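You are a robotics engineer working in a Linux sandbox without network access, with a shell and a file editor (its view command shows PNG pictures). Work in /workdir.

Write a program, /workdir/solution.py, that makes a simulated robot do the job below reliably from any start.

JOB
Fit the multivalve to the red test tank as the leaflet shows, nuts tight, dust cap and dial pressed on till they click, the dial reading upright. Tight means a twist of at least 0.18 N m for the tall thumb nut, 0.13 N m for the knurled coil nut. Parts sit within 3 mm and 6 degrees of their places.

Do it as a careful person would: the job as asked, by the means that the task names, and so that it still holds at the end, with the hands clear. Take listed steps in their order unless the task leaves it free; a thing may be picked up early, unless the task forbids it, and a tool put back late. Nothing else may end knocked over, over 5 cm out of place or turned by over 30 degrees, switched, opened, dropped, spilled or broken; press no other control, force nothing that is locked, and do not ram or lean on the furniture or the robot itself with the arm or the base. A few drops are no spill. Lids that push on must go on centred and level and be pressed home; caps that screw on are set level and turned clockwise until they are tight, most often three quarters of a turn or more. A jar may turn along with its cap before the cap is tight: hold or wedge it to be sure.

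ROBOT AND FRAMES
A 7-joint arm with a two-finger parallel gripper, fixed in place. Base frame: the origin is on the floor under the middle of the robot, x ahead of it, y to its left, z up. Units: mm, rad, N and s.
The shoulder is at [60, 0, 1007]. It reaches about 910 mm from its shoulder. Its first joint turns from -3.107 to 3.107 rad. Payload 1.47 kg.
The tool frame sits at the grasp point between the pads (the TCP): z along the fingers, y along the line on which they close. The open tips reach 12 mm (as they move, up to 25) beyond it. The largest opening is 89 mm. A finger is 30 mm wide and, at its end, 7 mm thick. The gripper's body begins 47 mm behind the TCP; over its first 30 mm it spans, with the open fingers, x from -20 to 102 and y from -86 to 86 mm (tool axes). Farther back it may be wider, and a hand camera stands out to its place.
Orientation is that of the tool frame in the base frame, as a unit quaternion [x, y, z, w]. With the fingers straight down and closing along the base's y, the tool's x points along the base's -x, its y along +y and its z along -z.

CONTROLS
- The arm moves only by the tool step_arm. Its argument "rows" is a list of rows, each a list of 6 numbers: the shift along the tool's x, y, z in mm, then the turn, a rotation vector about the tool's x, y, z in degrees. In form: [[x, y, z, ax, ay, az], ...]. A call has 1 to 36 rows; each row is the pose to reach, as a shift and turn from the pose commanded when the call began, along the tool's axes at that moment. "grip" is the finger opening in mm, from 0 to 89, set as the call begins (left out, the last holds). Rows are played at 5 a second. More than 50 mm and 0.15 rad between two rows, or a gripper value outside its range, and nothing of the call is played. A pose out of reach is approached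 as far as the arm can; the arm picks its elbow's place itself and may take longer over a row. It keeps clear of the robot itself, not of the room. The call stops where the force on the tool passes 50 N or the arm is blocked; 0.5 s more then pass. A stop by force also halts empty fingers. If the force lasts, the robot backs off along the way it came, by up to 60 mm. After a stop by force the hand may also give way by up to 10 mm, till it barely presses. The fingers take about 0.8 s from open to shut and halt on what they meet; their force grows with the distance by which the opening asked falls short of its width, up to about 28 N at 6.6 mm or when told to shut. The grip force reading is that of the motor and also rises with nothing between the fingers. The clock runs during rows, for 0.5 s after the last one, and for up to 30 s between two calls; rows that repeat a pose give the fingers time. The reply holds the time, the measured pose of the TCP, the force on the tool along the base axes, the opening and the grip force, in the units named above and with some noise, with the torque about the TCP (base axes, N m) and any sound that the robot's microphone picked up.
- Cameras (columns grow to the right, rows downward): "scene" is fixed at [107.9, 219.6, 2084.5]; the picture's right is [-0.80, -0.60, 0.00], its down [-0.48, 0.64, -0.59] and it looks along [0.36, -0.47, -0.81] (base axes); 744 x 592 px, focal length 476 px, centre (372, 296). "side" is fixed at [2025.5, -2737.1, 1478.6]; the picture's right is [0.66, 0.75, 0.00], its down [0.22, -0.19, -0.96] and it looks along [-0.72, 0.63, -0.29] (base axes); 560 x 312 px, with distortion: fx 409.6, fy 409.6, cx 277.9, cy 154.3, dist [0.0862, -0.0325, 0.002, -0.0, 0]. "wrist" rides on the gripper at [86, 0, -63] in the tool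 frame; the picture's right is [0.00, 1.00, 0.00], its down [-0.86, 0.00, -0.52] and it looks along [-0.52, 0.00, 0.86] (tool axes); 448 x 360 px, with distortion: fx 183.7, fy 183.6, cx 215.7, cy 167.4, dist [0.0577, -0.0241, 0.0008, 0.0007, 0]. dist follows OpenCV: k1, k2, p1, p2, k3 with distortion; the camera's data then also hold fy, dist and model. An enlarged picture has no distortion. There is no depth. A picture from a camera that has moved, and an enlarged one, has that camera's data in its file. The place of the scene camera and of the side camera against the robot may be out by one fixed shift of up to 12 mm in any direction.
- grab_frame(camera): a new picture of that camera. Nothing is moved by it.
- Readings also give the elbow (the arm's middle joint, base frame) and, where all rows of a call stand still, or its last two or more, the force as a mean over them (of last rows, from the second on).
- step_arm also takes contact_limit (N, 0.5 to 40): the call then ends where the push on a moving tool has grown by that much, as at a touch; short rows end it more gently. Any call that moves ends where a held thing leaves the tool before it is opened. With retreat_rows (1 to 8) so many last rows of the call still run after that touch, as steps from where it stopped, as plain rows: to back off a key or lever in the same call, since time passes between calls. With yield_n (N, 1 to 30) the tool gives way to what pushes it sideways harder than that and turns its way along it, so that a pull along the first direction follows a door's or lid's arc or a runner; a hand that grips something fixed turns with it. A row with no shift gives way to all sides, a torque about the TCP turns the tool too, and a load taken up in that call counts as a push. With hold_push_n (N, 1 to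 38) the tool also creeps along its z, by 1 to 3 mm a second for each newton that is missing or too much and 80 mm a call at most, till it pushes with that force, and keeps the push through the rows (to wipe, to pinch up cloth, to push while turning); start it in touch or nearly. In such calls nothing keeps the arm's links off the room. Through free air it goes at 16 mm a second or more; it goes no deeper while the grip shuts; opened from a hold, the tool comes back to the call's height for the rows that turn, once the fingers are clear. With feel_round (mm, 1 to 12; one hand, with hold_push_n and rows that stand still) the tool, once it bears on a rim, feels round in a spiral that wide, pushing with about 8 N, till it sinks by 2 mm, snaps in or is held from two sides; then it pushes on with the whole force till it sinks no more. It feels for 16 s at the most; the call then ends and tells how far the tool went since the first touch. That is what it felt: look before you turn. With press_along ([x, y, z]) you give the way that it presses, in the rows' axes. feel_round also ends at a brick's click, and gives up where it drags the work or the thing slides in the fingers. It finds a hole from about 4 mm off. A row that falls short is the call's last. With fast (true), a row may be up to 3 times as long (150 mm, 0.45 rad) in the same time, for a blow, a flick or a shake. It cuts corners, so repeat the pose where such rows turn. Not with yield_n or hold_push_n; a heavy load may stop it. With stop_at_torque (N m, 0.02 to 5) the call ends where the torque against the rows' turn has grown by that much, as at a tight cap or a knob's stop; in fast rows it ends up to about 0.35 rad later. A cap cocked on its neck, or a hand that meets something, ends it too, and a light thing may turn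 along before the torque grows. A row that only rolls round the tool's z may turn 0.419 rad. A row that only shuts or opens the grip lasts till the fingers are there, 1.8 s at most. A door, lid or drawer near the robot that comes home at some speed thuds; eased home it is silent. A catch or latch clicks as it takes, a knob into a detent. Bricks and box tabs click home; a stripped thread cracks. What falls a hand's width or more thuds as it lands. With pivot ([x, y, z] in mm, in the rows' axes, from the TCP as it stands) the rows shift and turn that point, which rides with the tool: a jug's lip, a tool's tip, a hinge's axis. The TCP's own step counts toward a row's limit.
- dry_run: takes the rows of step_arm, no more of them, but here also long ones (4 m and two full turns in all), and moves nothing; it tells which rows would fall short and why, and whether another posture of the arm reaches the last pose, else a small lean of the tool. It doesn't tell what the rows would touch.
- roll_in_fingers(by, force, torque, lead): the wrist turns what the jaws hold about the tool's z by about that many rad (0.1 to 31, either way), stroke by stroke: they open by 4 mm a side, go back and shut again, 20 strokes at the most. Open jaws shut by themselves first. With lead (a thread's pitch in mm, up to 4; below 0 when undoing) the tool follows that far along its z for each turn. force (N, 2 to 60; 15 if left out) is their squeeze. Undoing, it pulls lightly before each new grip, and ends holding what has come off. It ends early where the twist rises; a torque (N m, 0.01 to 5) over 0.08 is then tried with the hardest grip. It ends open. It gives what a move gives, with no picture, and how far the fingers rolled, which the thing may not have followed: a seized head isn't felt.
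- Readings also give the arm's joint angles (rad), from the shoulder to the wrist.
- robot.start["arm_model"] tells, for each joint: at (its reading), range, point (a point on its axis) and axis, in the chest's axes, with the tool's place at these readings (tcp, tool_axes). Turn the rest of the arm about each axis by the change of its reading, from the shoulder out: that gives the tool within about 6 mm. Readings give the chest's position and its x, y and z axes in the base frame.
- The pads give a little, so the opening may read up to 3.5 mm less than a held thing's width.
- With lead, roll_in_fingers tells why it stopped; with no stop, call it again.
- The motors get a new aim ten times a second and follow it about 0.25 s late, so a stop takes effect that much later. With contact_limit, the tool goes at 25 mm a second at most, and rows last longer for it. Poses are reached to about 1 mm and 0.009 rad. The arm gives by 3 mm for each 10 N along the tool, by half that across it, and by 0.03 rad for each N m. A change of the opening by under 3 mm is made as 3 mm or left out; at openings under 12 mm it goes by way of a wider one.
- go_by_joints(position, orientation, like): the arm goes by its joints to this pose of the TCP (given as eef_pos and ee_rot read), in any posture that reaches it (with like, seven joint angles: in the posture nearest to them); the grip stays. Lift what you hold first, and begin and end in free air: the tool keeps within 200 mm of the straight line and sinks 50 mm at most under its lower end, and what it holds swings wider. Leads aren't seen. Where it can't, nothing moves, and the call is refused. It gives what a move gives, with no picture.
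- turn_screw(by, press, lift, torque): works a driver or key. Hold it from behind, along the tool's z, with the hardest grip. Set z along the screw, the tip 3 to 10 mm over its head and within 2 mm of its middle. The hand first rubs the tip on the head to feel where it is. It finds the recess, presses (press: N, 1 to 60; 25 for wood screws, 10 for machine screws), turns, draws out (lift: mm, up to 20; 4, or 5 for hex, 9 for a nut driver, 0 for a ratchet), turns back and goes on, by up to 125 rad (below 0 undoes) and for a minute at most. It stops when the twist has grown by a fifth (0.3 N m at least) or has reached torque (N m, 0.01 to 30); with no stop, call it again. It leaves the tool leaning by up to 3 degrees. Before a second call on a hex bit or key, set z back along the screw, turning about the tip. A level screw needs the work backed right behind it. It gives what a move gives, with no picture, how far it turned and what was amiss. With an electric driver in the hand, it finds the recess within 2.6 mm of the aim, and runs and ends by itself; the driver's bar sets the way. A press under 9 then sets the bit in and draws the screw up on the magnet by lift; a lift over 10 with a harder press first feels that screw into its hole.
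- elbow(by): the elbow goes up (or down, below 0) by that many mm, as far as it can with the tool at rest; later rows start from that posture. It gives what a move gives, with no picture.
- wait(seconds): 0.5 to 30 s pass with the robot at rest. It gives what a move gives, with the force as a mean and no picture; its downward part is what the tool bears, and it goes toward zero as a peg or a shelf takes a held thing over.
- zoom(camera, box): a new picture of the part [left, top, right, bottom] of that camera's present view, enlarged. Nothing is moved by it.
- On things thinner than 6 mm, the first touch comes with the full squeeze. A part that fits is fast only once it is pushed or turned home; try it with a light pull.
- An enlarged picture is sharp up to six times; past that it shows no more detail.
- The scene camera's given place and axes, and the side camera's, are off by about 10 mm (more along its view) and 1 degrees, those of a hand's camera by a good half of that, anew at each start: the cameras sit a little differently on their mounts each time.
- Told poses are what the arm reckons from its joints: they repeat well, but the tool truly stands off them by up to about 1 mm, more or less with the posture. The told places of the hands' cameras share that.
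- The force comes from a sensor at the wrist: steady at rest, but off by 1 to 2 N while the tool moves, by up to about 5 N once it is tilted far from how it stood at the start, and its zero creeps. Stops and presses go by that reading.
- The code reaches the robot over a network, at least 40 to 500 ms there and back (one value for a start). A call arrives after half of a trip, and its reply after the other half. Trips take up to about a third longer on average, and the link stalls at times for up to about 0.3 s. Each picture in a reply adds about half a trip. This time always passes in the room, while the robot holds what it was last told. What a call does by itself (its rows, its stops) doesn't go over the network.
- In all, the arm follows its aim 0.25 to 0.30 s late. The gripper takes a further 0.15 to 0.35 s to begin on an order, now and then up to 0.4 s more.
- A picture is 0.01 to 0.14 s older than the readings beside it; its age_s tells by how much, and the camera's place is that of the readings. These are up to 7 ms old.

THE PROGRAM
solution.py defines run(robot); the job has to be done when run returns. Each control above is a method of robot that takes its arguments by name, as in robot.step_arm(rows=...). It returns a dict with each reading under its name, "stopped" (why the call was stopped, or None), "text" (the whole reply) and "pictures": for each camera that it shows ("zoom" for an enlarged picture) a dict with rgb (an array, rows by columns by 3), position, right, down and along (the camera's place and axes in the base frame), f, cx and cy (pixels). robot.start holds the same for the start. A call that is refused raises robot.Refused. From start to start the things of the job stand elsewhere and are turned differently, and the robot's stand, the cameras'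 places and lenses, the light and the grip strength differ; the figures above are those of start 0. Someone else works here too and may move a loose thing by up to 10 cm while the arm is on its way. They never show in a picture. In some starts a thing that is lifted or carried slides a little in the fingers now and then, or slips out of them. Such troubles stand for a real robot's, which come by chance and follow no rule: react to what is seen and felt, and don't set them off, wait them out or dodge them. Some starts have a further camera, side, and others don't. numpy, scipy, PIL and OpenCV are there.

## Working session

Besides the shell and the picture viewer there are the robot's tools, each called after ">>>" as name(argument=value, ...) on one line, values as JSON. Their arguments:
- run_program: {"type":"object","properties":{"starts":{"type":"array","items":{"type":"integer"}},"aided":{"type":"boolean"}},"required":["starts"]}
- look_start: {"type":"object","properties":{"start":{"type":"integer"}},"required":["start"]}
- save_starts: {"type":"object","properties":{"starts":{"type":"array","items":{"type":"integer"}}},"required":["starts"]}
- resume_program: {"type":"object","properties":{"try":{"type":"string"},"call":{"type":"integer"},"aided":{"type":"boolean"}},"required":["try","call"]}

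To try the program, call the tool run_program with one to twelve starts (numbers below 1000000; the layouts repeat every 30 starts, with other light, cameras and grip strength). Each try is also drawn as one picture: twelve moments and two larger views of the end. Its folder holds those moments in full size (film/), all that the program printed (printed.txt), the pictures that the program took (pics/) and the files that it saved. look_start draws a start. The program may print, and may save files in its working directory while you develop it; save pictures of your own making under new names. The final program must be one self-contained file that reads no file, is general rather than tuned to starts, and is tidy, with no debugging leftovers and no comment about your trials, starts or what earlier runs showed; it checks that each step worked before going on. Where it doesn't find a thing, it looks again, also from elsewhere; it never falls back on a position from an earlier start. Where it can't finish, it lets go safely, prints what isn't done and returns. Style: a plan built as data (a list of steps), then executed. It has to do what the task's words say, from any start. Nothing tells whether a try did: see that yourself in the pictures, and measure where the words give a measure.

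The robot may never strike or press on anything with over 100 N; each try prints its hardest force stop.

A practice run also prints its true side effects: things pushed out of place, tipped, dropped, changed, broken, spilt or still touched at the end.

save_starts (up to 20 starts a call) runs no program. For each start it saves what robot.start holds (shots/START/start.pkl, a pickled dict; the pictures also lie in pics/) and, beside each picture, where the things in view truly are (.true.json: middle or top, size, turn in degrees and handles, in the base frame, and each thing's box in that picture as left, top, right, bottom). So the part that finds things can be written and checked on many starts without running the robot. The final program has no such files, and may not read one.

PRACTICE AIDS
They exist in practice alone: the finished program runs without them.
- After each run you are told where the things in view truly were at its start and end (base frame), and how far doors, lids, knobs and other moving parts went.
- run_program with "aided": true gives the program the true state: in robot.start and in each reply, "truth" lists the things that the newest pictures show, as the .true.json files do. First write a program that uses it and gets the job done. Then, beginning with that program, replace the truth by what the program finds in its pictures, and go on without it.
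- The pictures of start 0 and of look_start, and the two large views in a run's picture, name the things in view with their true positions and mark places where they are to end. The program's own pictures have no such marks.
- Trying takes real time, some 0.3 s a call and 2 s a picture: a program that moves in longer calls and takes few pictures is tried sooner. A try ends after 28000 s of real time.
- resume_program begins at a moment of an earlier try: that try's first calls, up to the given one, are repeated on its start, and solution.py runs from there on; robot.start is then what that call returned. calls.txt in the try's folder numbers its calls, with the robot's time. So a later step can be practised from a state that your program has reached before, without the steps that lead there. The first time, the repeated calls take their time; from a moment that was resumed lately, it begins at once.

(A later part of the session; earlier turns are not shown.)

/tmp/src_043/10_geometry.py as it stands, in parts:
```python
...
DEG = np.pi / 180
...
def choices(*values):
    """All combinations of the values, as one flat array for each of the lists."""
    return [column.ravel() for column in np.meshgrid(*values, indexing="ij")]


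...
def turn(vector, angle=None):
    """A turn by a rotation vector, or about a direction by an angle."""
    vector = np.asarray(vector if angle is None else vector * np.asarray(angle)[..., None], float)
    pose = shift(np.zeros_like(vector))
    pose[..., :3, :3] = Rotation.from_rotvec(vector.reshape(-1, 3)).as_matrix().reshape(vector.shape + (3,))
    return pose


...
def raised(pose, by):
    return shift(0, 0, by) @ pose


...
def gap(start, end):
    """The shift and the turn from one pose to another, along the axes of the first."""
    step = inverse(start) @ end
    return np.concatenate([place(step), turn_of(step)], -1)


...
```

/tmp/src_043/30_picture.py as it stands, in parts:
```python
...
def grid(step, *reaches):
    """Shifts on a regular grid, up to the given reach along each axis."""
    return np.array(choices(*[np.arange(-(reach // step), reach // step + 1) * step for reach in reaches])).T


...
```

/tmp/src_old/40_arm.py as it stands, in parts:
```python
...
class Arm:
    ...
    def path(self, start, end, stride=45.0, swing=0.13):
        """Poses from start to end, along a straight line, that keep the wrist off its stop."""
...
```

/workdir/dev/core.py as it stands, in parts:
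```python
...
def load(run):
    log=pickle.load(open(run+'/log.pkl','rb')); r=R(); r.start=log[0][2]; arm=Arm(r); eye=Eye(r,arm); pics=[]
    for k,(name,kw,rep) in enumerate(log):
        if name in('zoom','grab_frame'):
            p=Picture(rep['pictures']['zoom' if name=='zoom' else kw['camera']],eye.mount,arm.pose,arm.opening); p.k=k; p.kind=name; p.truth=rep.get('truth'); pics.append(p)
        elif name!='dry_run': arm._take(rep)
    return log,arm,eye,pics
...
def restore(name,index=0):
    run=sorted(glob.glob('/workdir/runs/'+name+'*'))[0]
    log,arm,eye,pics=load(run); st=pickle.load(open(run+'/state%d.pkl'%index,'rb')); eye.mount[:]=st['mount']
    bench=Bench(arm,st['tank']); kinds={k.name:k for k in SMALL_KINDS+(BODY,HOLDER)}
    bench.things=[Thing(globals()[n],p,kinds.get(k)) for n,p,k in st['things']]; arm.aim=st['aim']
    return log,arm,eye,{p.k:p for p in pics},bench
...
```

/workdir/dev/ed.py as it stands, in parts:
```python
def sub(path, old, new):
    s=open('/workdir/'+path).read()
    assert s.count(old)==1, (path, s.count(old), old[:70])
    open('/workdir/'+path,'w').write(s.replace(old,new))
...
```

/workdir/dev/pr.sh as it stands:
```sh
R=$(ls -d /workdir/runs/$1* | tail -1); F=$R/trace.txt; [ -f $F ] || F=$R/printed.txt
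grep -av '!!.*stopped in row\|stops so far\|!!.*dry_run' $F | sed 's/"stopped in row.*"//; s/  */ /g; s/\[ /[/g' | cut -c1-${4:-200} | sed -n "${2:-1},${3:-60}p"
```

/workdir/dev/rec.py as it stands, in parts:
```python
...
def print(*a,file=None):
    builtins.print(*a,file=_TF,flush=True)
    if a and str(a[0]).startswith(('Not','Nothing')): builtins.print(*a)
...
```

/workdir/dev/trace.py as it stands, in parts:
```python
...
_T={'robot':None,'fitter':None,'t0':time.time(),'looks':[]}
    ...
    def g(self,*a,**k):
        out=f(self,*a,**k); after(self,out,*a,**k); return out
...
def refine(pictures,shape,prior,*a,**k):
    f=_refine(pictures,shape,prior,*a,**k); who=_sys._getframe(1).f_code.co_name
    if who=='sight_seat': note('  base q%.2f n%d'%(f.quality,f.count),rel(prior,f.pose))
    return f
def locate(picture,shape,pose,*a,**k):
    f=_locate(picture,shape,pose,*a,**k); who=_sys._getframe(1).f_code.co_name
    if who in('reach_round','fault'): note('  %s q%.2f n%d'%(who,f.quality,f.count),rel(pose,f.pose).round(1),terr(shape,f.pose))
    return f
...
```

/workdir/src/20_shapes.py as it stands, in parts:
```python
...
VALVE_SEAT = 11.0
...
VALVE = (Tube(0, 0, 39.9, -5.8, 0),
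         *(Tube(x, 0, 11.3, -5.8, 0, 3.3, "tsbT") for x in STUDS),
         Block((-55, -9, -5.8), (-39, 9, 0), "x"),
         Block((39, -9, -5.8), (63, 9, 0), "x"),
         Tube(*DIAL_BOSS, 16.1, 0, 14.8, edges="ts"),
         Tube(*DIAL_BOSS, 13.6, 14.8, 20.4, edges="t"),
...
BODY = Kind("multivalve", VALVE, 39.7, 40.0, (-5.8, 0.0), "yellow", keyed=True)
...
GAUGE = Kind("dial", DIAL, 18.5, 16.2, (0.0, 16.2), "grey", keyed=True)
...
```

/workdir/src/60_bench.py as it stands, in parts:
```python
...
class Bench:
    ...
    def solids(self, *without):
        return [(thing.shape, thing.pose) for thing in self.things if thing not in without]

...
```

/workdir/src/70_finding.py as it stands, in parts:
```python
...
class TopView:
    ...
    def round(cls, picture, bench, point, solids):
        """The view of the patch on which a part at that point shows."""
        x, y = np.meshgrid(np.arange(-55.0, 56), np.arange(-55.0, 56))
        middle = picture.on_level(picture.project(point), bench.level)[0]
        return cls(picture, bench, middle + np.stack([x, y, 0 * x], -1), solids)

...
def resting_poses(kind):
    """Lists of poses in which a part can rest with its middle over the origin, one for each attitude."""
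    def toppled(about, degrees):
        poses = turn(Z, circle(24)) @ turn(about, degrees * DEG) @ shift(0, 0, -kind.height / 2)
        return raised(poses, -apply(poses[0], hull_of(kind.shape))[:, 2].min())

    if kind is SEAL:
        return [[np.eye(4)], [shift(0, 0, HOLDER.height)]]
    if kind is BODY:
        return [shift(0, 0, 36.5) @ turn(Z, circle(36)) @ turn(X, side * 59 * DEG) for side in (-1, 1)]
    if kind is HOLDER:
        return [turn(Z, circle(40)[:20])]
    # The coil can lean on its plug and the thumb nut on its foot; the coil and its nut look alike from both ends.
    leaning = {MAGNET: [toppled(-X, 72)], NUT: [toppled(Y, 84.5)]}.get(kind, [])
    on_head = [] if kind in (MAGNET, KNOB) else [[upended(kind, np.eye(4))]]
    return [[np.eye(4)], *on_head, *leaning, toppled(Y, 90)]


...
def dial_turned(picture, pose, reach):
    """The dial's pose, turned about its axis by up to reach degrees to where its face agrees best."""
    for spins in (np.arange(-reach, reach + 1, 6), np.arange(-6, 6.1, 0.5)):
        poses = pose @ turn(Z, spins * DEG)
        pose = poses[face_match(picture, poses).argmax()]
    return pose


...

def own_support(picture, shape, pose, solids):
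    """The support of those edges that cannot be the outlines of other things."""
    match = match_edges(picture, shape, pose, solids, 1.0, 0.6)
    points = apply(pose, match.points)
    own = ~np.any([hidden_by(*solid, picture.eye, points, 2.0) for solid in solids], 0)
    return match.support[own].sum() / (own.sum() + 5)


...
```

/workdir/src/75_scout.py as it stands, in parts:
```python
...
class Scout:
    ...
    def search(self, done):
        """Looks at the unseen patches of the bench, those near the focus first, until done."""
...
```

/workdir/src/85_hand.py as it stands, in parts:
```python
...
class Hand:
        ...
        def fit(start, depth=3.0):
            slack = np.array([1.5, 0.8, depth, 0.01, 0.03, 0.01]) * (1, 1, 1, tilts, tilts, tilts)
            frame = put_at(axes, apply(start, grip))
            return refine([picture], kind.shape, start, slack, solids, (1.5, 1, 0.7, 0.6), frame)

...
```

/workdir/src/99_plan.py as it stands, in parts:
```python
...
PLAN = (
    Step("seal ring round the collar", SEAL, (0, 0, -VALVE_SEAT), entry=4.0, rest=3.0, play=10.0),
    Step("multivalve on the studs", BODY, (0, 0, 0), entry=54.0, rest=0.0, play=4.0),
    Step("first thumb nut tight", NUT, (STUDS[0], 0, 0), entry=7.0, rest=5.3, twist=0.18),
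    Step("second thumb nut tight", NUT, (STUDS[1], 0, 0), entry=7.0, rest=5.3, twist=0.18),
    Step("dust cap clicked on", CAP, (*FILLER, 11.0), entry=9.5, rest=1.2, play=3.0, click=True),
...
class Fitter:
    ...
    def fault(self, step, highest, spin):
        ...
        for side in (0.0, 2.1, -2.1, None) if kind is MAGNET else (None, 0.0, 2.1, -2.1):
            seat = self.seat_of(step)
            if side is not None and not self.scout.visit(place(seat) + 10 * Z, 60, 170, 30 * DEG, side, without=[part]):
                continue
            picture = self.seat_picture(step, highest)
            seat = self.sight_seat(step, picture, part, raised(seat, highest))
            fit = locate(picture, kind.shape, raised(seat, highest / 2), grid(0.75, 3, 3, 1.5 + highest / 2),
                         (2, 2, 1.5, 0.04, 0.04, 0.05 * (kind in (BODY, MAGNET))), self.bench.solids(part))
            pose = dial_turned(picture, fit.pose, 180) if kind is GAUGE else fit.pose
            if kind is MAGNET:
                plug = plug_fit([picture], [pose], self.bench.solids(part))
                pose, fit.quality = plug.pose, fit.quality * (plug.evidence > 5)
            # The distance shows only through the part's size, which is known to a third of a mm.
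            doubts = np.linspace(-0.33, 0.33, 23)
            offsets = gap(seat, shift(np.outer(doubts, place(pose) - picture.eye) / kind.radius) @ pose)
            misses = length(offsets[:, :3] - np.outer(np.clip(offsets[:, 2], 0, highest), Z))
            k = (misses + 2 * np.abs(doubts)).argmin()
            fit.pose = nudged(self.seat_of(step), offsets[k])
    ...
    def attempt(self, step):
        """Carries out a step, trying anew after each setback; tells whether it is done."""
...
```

```bash
cd /workdir && for R in runs/03[5-9]_* runs/04[0-5]_*; do F=$R/trace.txt; [ -f $F ] || F=$R/printed.txt; awk '/===== multivalve/{f=1} /===== first/{f=0} f' $F | grep -a -A3 'trim' | grep -a 'lower\|feel_round' | sed 's/  */ /g; s/\[ /[/g' | tr '\n' ' ' | sed "s|^|$(basename $R) |"; echo; done | grep -av '^$' | sed 's/ dF \[[^]]*\]//g; s/lower True left//g; s/\[[0-9]* t[0-9]*\]//g; s/call step_arm.*feel_round.: 3}/FEEL/' | cut -c1-150 | paste - - | head -70
```

```text
035_start11   [0.01 0.22 7.61] 	035_start13   [-0.05 0.29 19.4 ]  FEEL stopped in row 3: it sank and bears again, or is held from t [631.3 139.7 831.8] [-0.86 -0.49 -2.52] 
035_start17   [0.08 0.01 6.31] 	035_start18   [-0.26 0.62 19.37]  FEEL [697.8 -70.6 833.6] [-1.34 0. -0.91] 
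035_start19   [0.05 -0.16 7.19] 	035_start37   [-0.39 0.6 6.44] 
035_start46   [0.35 0.15 7.25] 	035_start6   [0.03 -0.02 7.52] 
035_start7   [-0.38 0.47 22.72]  FEEL stopped in row 3: it sank and bears again, or is held from t [445. 490.6 834.9] [-0.69 -0.92 -1.32] 	038_start1   [-0.11 -0.47 16.92]  FEEL stopped in row 3: it sank and bears again, or is held from t [656.2 100.2 835.8] [-0.53 -0.3 -1.44] 
038_start14   [-0.21 0.69 18.64]  FEEL [491.3 409.2 835. ] [-0.33 1.33 -0.7 ] 	038_start3   [0.38 -0.19 18.63]  FEEL stopped in row 3: it sank and bears again, or is held from t [687.9 39.2 866.5] [-0.71 -0.16 -3.63] 
039_start60   [-0.06 -0.08 6.53] 	039_start61   [0.28 0.07 7.81] 
039_start63   [-0.11 -0.16 7.33] 	039_start64   [-0.06 0.18 7.47] 
039_start65   [0.01 0.16 19.1 ]  FEEL stopped in row 3: it sank and bears again, or is held from t [550.8 142.7 831.1] [-0.96 -0.48 -2.01] 	039_start66   [0.19 0.22 7.18] 
039_start67   [-0.34 -0.17 7.04] 	039_start68   [-0.06 0.19 6.71] 
039_start69   [0.23 0.16 6.97] 	039_start70   [0.06 0.61 8.04] 
039_start71   [-0.22 0.16 6.95] 	040_start62   [-0.65 -0.15 8.91] 
040_start72   [-0.36 0.08 7.94] 	040_start73   [0.71 -0.12 7.73] 
040_start74   [-0.24 0.07 7.77] 	040_start75   [0.21 0.29 17.71]  FEEL stopped in row 3: it sank and bears again, or is held from t [697.2 -1.5 834.7] [-0.7 -0.03 -0.59] 
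040_start76   [0.28 0.18 7.55] 	040_start77   [0.42 -0.34 7.4 ] 
040_start78   [0.16 0.02 7.76] 	041_start100   [0.07 -0.05 8.07] 
041_start79   [-0.04 0.01 8.36] 	041_start90   [0.29 0.13 5.92] 
041_start91   [0.04 -0.04 7.48] 	041_start93   [0.01 0.11 7.54] 
041_start95   [-0.26 -0.1 7.55] 	041_start97   [-0.86 0.29 7.38] 
041_start99   [-0.19 -0.2 7.17] 	042_start120   [0.2 -0.16 7.98] 
042_start121   [0.22 0.01 7.45] 	042_start122   [-0.15 -0.56 6.64] 
042_start123   [-0.22 -0.35 7.31] 	042_start124   [-0.66 0.18 17.73]  FEEL [631.6 142.6 830.1] [-0.13 -0.14 -0.45] 
042_start127   [0.15 0.59 18.36]  FEEL stopped in row 3: it sank and bears again, or is held from t [445.3 491.7 833.9] [-1.62 0.72 -1.01] 	042_start130   [-0.13 0.24 7.94] 
042_start133   [0.06 -0.19 8.29] 	042_start134   [-0.15 0.5 7.76] 
042_start136   [0.48 -0.27 19.23]  FEEL stopped in row 3: it sank and bears again, or is held from t [631.2 70.6 832.6] [-1.81 -0.94 -2.2 ] 	042_start138   [0.03 0.06 17.58]  FEEL [697.4 -70.2 834.8] [0.03 -1.23 -0.51] 
043_start127   [-0.33 -0.29 17.5 ]  FEEL [447.3 490.8 833.4] [-2.09 0.65 -1.09] 	043_start128   [-0.14 -0.17 18.99]  FEEL stopped in row 3: it sank and bears again, or is held from t [717.4 34.7 823.5] [-0.48 0.12 0.07] 
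043_start130   [-0.26 0.21 7.59] 	043_start134   [-0.23 -0.02 18.4 ]  FEEL stopped in row 3: it sank and bears again, or is held from t [490.4 410.5 829.9] [-1.53 -0.24 -1.48] 
043_start138   [0.05 0.26 17.82]  FEEL stopped in row 3: it sank and bears again, or is held from t [698. -70.2 833.7] [0.72 0.55 -0.18] 	043_start150   [-0.3 0.2 5.89] 
043_start151   [0.58 -0.04 7.79] 	043_start152   [-0.02 -0.13 7.22] 
043_start155   [0.34 0.21 8.04] 	043_start156   [0.33 0.2 6.81] 
043_start159   [-0.1 0.37 7.66] 	043_start161   [0.45 0.17 17.98]  FEEL stopped in row 3: it sank and bears again, or is held from t [346.3 542.7 833.5] [-0.13 -0.57 -0.4 ] 
045_start200   [-0.4 0.01 7.3 ] 	045_start201   [0.08 0.06 7.3 ] 
045_start202   [0.24 -0.02 7.29] 	045_start203   [0.15 -0.46 7.12] 
045_start204   [-0.11 -0.11 19.77]  FEEL stopped in row 3: it sank and bears again, or is held from t [408.5 353.2 827.4] [-0.92 -0.04 -0.2 ] 	045_start206   [-0.77 0.24 7.84] 
045_start207   [0.04 0.28 17.63]  FEEL [699.9 0.5 831.7] [0.25 -0.46 -0.58] 	045_start208   [0.33 0.22 8.02] 
045_start209   [0.05 -0.28 6.44] 	045_start26   [0.16 -0.19 7.28] 
045_start29   [0.18 -0. 7.68] 	
```

View /tmp/a.png

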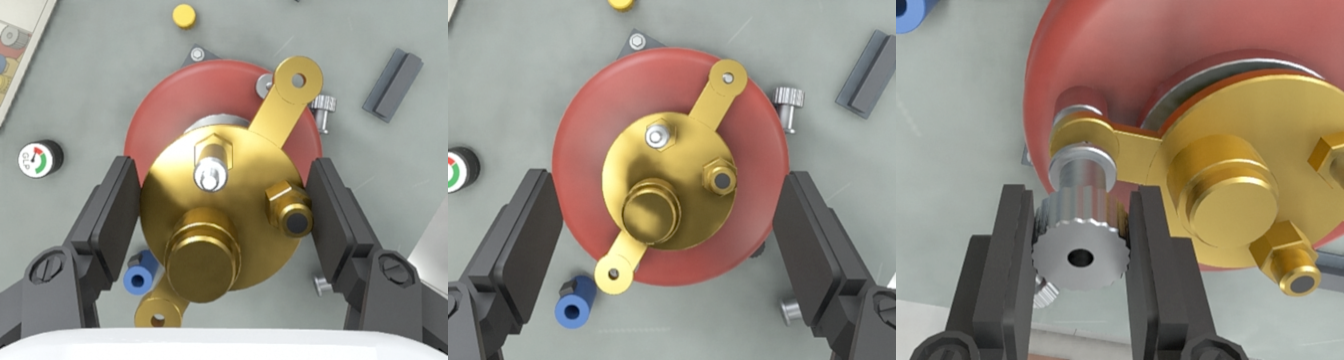

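```bash
cd /workdir && cat src/10_geometry.py | sed -n 1,140p && cat > dev/t32.py <<'EOF'
import sys,time; sys.path.insert(0,'/workdir/dev')
from core import *
def fit_hung(picture, seat, solids):
    heights, pitches, rolls = choices((3, 7, 11), np.arange(-10, 11, 5) * DEG, np.arange(-10, 11, 5) * DEG)
    poses = raised(seat, heights) @ turn(Y, pitches) @ turn(X, rolls)
    tries = search([picture], VALVE, poses, grid(1.5, 3, 3, 1.5), 1.5, solids, keep=3)
    return max((refine([picture], VALVE, pose, (2, 2, 3, 0.1, 0.1, 0.05), solids, (2, 1.5, 1, 0.7)) for _, pose in tries), key=lambda fit: fit.evidence)
for name in sys.argv[1:]:
  for run in sorted(glob.glob('/workdir/runs/'+name+'*')):
    if not os.path.exists(run+'/state2.pkl'): continue
    n=os.path.basename(run)
    log,arm,eye,pics,bench=restore(n,2)
    st=pickle.load(open(run+'/state2.pkl','rb')); k=st['call']
    if k not in pics: print(n,'no pic'); continue
    p=pics[k]; valve=[t for t in bench.things if t.shape is VALVE][0]
    seat=raised(bench.tank,VALVE_SEAT); solids=bench.solids(valve)
    f=locate(p,VALVE,seat,grid(0.75,3,3,1.5),(2,2,1.5,0.04,0.04,0.05),solids)
    t=time.time(); g=fit_hung(p,seat,solids)
    d=lambda f:(gap(seat,f.pose)/np.r_[1,1,1,DEG,DEG,DEG]).round(1)
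    print(n,'q%.2f'%f.quality,d(f),'| q%.2f'%g.quality,d(g),'%.1fs'%(time.time()-t),flush=True)
EOF
python3 dev/t32.py 045_start207 045_start20 043_start12 043_start13
```

```text
"""Fits the multivalve to the red test tank in the order of the leaflet.

The wrist camera is calibrated on the tank, and every part is located by fitting the
edges of its shape to enlarged pictures. Lengths are in mm, poses are 4 x 4 matrices.
"""
from contextlib import suppress
from dataclasses import dataclass
from functools import lru_cache, reduce
from itertools import islice

import cv2
import numpy as np
from scipy import ndimage
from scipy.spatial import cKDTree
from scipy.spatial.transform import Rotation

X, Y, Z = np.eye(3)
DEG = np.pi / 180


# ---------------------------------------------------------------- poses
# Most of these helpers also take stacks of vectors and poses.

def length(v):
    return np.linalg.norm(v, axis=-1)


def unit(v):
    return v / (length(v)[..., None] + 1e-12)


def dot(a, b):
    return (a * b).sum(-1)


def wrap(angle):
    return (angle + np.pi) % (2 * np.pi) - np.pi


def heading(v):
    return np.arctan2(v[..., 1], v[..., 0])


def between(a, b):
    return np.arccos(np.clip(dot(unit(a), unit(b)), -1, 1))


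def circle(count):
    return np.arange(count) * 2 * np.pi / count


def choices(*values):
    """All combinations of the values, as one flat array for each of the lists."""
    return [column.ravel() for column in np.meshgrid(*values, indexing="ij")]


def shift(x, y=None, z=None):
    vector = np.asarray(x, float) if y is None else np.stack(np.broadcast_arrays(x, y, z), -1)
    pose = np.zeros(vector.shape[:-1] + (4, 4)) + np.eye(4)
    pose[..., :3, 3] = vector
    return pose


def turn(vector, angle=None):
    """A turn by a rotation vector, or about a direction by an angle."""
    vector = np.asarray(vector if angle is None else vector * np.asarray(angle)[..., None], float)
    pose = shift(np.zeros_like(vector))
    pose[..., :3, :3] = Rotation.from_rotvec(vector.reshape(-1, 3)).as_matrix().reshape(vector.shape + (3,))
    return pose


def turn_of(pose):
    return Rotation.from_matrix(pose[..., :3, :3]).as_rotvec()


def turn_between(a, b):
    """The rotation vector of the shortest turn from direction a to direction b."""
    return unit(np.cross(a, b)) * between(a, b)[..., None]


def inverse(pose):
    return np.linalg.inv(pose)


def place(pose):
    return pose[..., :3, 3]


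def axis(pose):
    return pose[..., :3, 2]


def yaw_of(pose):
    return heading(pose[..., :3, 0])


def apply(pose, points):
    points = np.asarray(points, float)
    offset = place(pose)[..., None, :] if pose.ndim > 2 and points.ndim > 1 else place(pose)
    return points @ np.swapaxes(pose[..., :3, :3], -1, -2) + offset


def put_at(pose, point):
    return shift(point - place(pose)) @ pose


def raised(pose, by):
    return shift(0, 0, by) @ pose


def swung(pose, vector, pivot):
    """The pose after a turn about a point, both given in the base frame."""
    return shift(pivot) @ turn(vector) @ shift(-pivot) @ pose


def nudged(pose, change):
    """The pose after a shift and a turn, both given along its own axes."""
    return pose @ put_at(turn(change[3:6]), change[:3])


def gap(start, end):
    """The shift and the turn from one pose to another, along the axes of the first."""
    step = inverse(start) @ end
    return np.concatenate([place(step), turn_of(step)], -1)


def pointing_down(yaw):
    """A tool pose with the fingers straight down and the camera towards yaw."""
    return turn(Z, yaw) @ turn(X, np.pi)


# ---------------------------------------------------------------- solids

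@dataclass(frozen=True)
class Tube:
    """An upright cylinder. edges: t top rim, b bottom rim, s sides, T and B the bore's rims."""
    x: float
    y: float
    radius: float
    low: float
045_start207 q0.49 [ 0.7  2.   2.4 -1.2  0.7 -1.3] | q0.71 [ 0.8  2.5  6.7 -3.9  3.9 -1.7] 0.5s
045_start200 q0.62 [-0.4  0.9  1.   0.   0.1 -0.2] | q0.61 [-0.1  0.7  0.6 -0.1  0.3 -0.1] 0.5s
045_start201 q0.71 [ 0.4 -0.2 -0.3  0.3  0.5  0.1] | q0.71 [ 0.4 -0.1 -0.4 -0.5  0.5  0.1] 0.5s
045_start202 q0.76 [ 0.2 -0.  -0.7 -0.   0.1 -0.2] | q0.76 [ 0.2  0.  -0.6 -0.1  0.  -0.2] 0.4s
045_start203 q0.71 [ 0.1  0.5  0.3  0.2  0.4 -0.2] | q0.71 [ 0.1  0.5  0.2  0.2  0.3 -0.1] 0.4s
045_start204 q0.75 [ 0.4  1.3  0.6 -0.3 -0.3 -0.1] | q0.75 [ 0.4  1.2  0.6 -0.2 -0.3 -0.1] 0.4s
045_start206 q0.72 [-0.1  0.2 -0.6  0.6  0.3  0.1] | q0.71 [-0.   0.2 -0.7  0.3  0.2  0.1] 0.5s
045_start207 q0.49 [ 0.7  2.   2.4 -1.2  0.7 -1.3] | q0.71 [ 0.8  2.5  6.7 -3.9  3.9 -1.7] 0.4s
045_start208 q0.75 [ 0.9  0.5  0.5 -0.  -0.3 -0.1] | q0.76 [ 0.9  0.5  0.5 -0.  -0.3 -0.1] 0.5s
045_start209 q0.74 [ 0.4 -0.4 -0.7 -0.   0.3  0. ] | q0.74 [ 0.4 -0.3 -0.5  0.1  0.2  0.1] 0.5s
043_start127 q0.78 [ 0.1 -1.   0.  -0.3  0.1 -0.1] | q0.78 [ 0.  -1.  -0.1  0.1  0.1 -0. ] 0.5s
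043_start128 q0.75 [ 0.1 -0.5  0.1 -1.3 -0.  -0.1] | q0.74 [ 0.  -0.6  0.1 -0.1 -0.2 -0.1] 0.4s
043_start130 q0.72 [ 1.1  0.3  0.6 -0.6 -0.2 -0.3] | q0.72 [ 1.   0.2  0.6 -0.7 -0.2 -0.3] 0.4s
043_start134 q0.65 [ 0.7  0.   0.4  0.4  0.1 -0.2] | q0.65 [ 0.7  0.1  0.5  0.4  0.1 -0.2] 0.5s
043_start138 q0.73 [-0.7 -0.2 -0.3  0.2 -0.2  0.6] | q0.73 [-0.6 -0.2 -0.3  0.6 -0.1  0.6] 0.4s
```

```bash
cd /workdir && cat dev/ed.py dev/build.py && python3 - <<'EOF'
import sys; sys.path.insert(0,'/workdir/dev')
from ed import sub
sub('src/70_finding.py','''def own_support(''','''def fit_hung(picture, seat, solids):
    """Fits the valve as it may hang over its seat, high and tilted, when an ear has caught on its stud."""
    heights, pitches, rolls = choices((3, 7, 11), *[np.arange(-10, 11, 5) * DEG] * 2)
    poses = raised(seat, heights) @ turn(Y, pitches) @ turn(X, rolls)
    tries = search([picture], VALVE, poses, grid(1.5, 3, 3, 1.5), 1.5, solids, keep=3)
    return max((refine([picture], VALVE, pose, (2, 2, 3, 0.1, 0.1, 0.05), solids, (2, 1.5, 1, 0.7))
                for _, pose in tries), key=lambda fit: fit.evidence)


def own_support(''')
sub('src/99_plan.py','''            pose = dial_turned(picture, fit.pose, 180) if kind is GAUGE else fit.pose
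''','''            if kind is BODY:
                fit = max(fit, fit_hung(picture, seat, self.bench.solids(part)), key=lambda fit: fit.evidence)
            pose = dial_turned(picture, fit.pose, 180) if kind is GAUGE else fit.pose
''')
EOF
cat > dev/hung.py <<'EOF'
RESUME=('045_start207',2,2)
_resume=resume
def resume(robot,folder,index):
    _resume(robot,folder,index)
    f=_T['fitter']; f.base=f.bench.things[0]
    f.attempt(PLAN[1]); f.attempt(PLAN[2])
EOF
python3 dev/build.py dev/rec.py dev/trace.py dev/hung.py; sed -n 90,96p runs/045_start207/calls.txt
```

```text
def sub(path, old, new):
    s=open('/workdir/'+path).read()
    assert s.count(old)==1, (path, s.count(old), old[:70])
    open('/workdir/'+path,'w').write(s.replace(old,new))
def block(path, start, stop, new):
    s=open('/workdir/'+path).read()
    assert s.count(start)==1, (path, s.count(start), start)
    a=s.index(start); b=s.index(stop,a+1) if stop else len(s)
    open('/workdir/'+path,'w').write(s[:a]+new+s[b:])
import glob,sys
src=''.join(open(f).read() for f in sorted(glob.glob('/workdir/src/*.py')))
for f in sys.argv[1:]: src+='\n\n'+open(f).read()
open('/workdir/solution.py','w').write(src.rstrip('\n')+'\n')
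90 183.0 s step_arm
91 185.9 s step_arm
92 186.0 s zoom
93 188.4 s step_arm
94 188.6 s dry_run
95 192.3 s step_arm
96 192.5 s grab_frame
```

>>> resume_program(try="045_start207", call=91, aided=true)

```text
start 207: the program ran to its end; ended at 492 s after 105 calls; force stops 0; side effects: none; picture: runs/046_start207/film.png
truly, at the start (base frame, mm): seal ring middle [711.0, -187.0, 753.0], turned -45.0 degrees; multivalve middle [873.0, -123.0, 799.0], turned -45.0 degrees; valve coil middle [599.0, 110.0, 754.0], turned -85.0 degrees; tall thumb nut middle [703.0, -102.0, 755.0], turned -2.0 degrees; tall thumb nut middle [538.0, -72.0, 753.0], turned 88.0 degrees; dust cap middle [832.0, 3.0, 748.0], turned -48.0 degrees; level dial middle [733.0, 182.0, 748.0], turned 168.0 degrees; knurled coil nut middle [602.0, -46.0, 747.0], turned -54.0 degrees
truly, at the end (base frame, mm): seal ring middle [693.0, 0.0, 813.0], turned -45.0 degrees; multivalve middle [696.0, -3.0, 810.0], turned -45.0 degrees; valve coil middle [599.0, 110.0, 754.0], turned -85.0 degrees; tall thumb nut middle [649.0, 44.0, 838.0], turned -20.0 degrees; tall thumb nut middle [538.0, -72.0, 753.0], turned 88.0 degrees; level dial middle [733.0, 182.0, 748.0], turned 168.0 degrees; knurled coil nut middle [602.0, -46.0, 747.0], turned -54.0 degrees; multivalve leaflet middle [884.0, 251.0, 873.0], turned -40.0 degrees
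```

```bash
cd /workdir && sh dev/pr.sh 046 1 60 200
```

```text
[0 t186] ===== multivalve on the studs real 125
[1 t186] base q0.51 n49 [-0.07 1.42 0. -0. -0. 0.03]
[1 t186] fault q0.46 n461 [0.7 0. 2.3 1. 0.8 -1.4] 
[3 t189] visit [0, 0] 170 True
[4 t189] base q0.66 n41 [0.87 0.02 -0.02 -0. 0. -0. ]
[4 t189] fault q0.39 n452 [0.3 1.2 2.2 -0.9 -0.6 -0.7] 
[6 t194] visit [0, 0] 170 True
[7 t194] base q0.83 n36 [0.49 -0.31 0.06 -0. 0.01 -0. ]
[7 t194] fault q0.42 n452 [1.9 2.7 1.5 -1.1 0.2 -0.7] 
[9 t199] visit [0, 0] 170 True
[10 t199] base q0.63 n44 [0.25 0.74 0.04 -0. -0. 0. ]
[10 t199] fault q0.39 n459 [3.1 -0.4 1.3 0.2 -0.2 0.4] 
Setback: the multivalve does not sit right.
[11 t202] take multivalve [3, 0] lean 6 w79 -> goal
[16 t214] reach_round q0.56 n440 [-0.9 0.2 -0. -0.7 0.1 -0.1] 
[18 t220] lower False left [0.19 -0.16 -0.29] dF [0.2 0.3 0.1]
[20 t225] took 80.1
[23 t227] in hand [1.89 0.42 -2.5 ] [-0.61 1.02 -0.21] q0.70 
[23 t227] base q0.88 n138 [0.3 0.39 -0.26 -0. 0.03 0.07]
[25 t230] trim [-0.11 -0.06 0.16 -0.17 0.01 -0.13]
[26 t234] lower True left [0.21 -0.15 7.88] dF [0.6 0.1 0.4]
[28 t238] let go [4, 0]
[29 t238] base q0.82 n39 [0.49 0.18 -0.04 -0. 0. -0. ]
[29 t238] fault q0.69 n448 [0.5 -0. 0.4 -0.4 0. 0.1] 
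Done: multivalve on the studs.
[29 t238] ===== first thumb nut tight real 174
[32 t245] visit [80, -63] 170 True
[37 t245] see [80, -63] [('thumb nut', 0, 1.6), ('thumb nut', 0, 1.59)]
[37 t245] take thumb nut [81, -65] lean 15 w25 -> ([21, -133], 0)
[42 t257] reach_round q0.54 n271 [-0. 1.6 -2.7 1. 0.3 -0. ] TRUE-EST [0.3 -0.7 2.4] tilt 98/90
[44 t261] lower False left [-0.65 0.49 -0.35] dF [0.1 0.2 -0.3]
[46 t264] took 24.8
[49 t271] in hand [-0.46 -1.36 -0.52] [-0.01 -8.84 0.14] q0.77 TRUE-EST [0.8 1.5 -0.4] tilt 98/99
[51 t275] lower True left [-0.36 -0.35 8.22] dF [-0.4 0.1 0.6]
[53 t278] let go [33, -145]
[53 t278] take thumb nut [33, -145] lean 53 w25 -> ([-159, -85], 1)
[59 t290] reach_round q0.59 n310 [1. -4. -0.9 0.8 0.3 -0. ] TRUE-EST [0.3 0.1 -0.6] tilt 84/90
[61 t294] lower False left [0.05 0.42 0.14] dF [0. 0. -0.1]
[63 t297] took 25.2
[66 t303] in hand [-0.26 0.18 -0.31] [-0.05 -1.82 0.04] q0.70 TRUE-EST [0.7 -0.8 0.3] tilt 5/2
[68 t306] lower True left [0.44 0.11 10.2 ] dF [0.1 0.1 0.8]
[70 t310] let go [-159, -85]
[70 t310] take thumb nut [-159, -85] lean 0 w25 -> goal
[75 t316] reach_round q0.70 n273 [1.3 0. 0. 0.3 -0. 0. ] TRUE-EST [0.7 0.8 -0.4] tilt 0/0
[77 t320] lower False left [-0.19 -0.06 0.08] dF [0.2 -0.4 0.3]
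[79 t323] took 25.2
[82 t328] in hand [-0.6 0.92 -0.61] [-0.2 -0.88 -0. ] q0.67 TRUE-EST [0.8 -0.4 0.3] tilt 1/1
[82 t328] base q0.73 n278 [0.71 -0.04 0.07 0.06 0.08 0.2 ]
[84 t331] trim [0.12 0.17 -0.04 0.05 -0.05 -0.22]
[85 t332] lower True left [-0.73 -0.19 8.33] dF [-0.1 -0.2 0.5]
[88 t337] holds True [-0.48 -0.22 -7.01]
[90 t340] let go [-62, 0]
[91 t340] base q0.73 n253 [0.91 -0.09 -0.02 0.05 0.03 0.29]
[91 t340] fault q0.73 n270 [-1.2 -2.9 0.4 -1.1 -0.1 0. ] TRUE-EST [1.6 2. 2.4] tilt 0/1
[96 t344] reach_round q0.76 n273 [-0.1 -1.1 -0. -0.1 -0.2 -0. ] TRUE-EST [0.1 0.7 0.2] tilt 0/1
[98 t347] lower False left [0.27 0.2 -0.09] dF [-0.1 -0.2 0.1]
[98 t347] trim [0.33 -0.04 0.09 0.23 -0.16 0.02]
 !! 99 roll_in_fingers ['fingers rolled: 19.024', 'strokes: 7']
[99 t415] call roll_in_fingers {'by': 20.0} [649.7 44.5 873.3] [-0.05 -0.7 -0.78]
 !! 100 roll_in_fingers ['fingers rolled: 14.259', 'strokes: 7', 'stopped: the twist at the wrist rose to the torque asked for']
```

```bash
cd /workdir && python3 dev/build.py && awk 'length>120' src/*.py; python3 /tmp/unused.py; python3 -c "import ast;ast.parse(open('solution.py').read())" && cp solution.py dev/clean_v2.py && grep -n "open(\|pickle\|truth\|import " solution.py
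```

```text
unused def run
unused local outline {'eye'}
6:from contextlib import suppress
7:from dataclasses import dataclass
8:from functools import lru_cache, reduce
9:from itertools import islice
11:import cv2
12:import numpy as np
13:from scipy import ndimage
14:from scipy.spatial import cKDTree
15:from scipy.spatial.transform import Rotation
```

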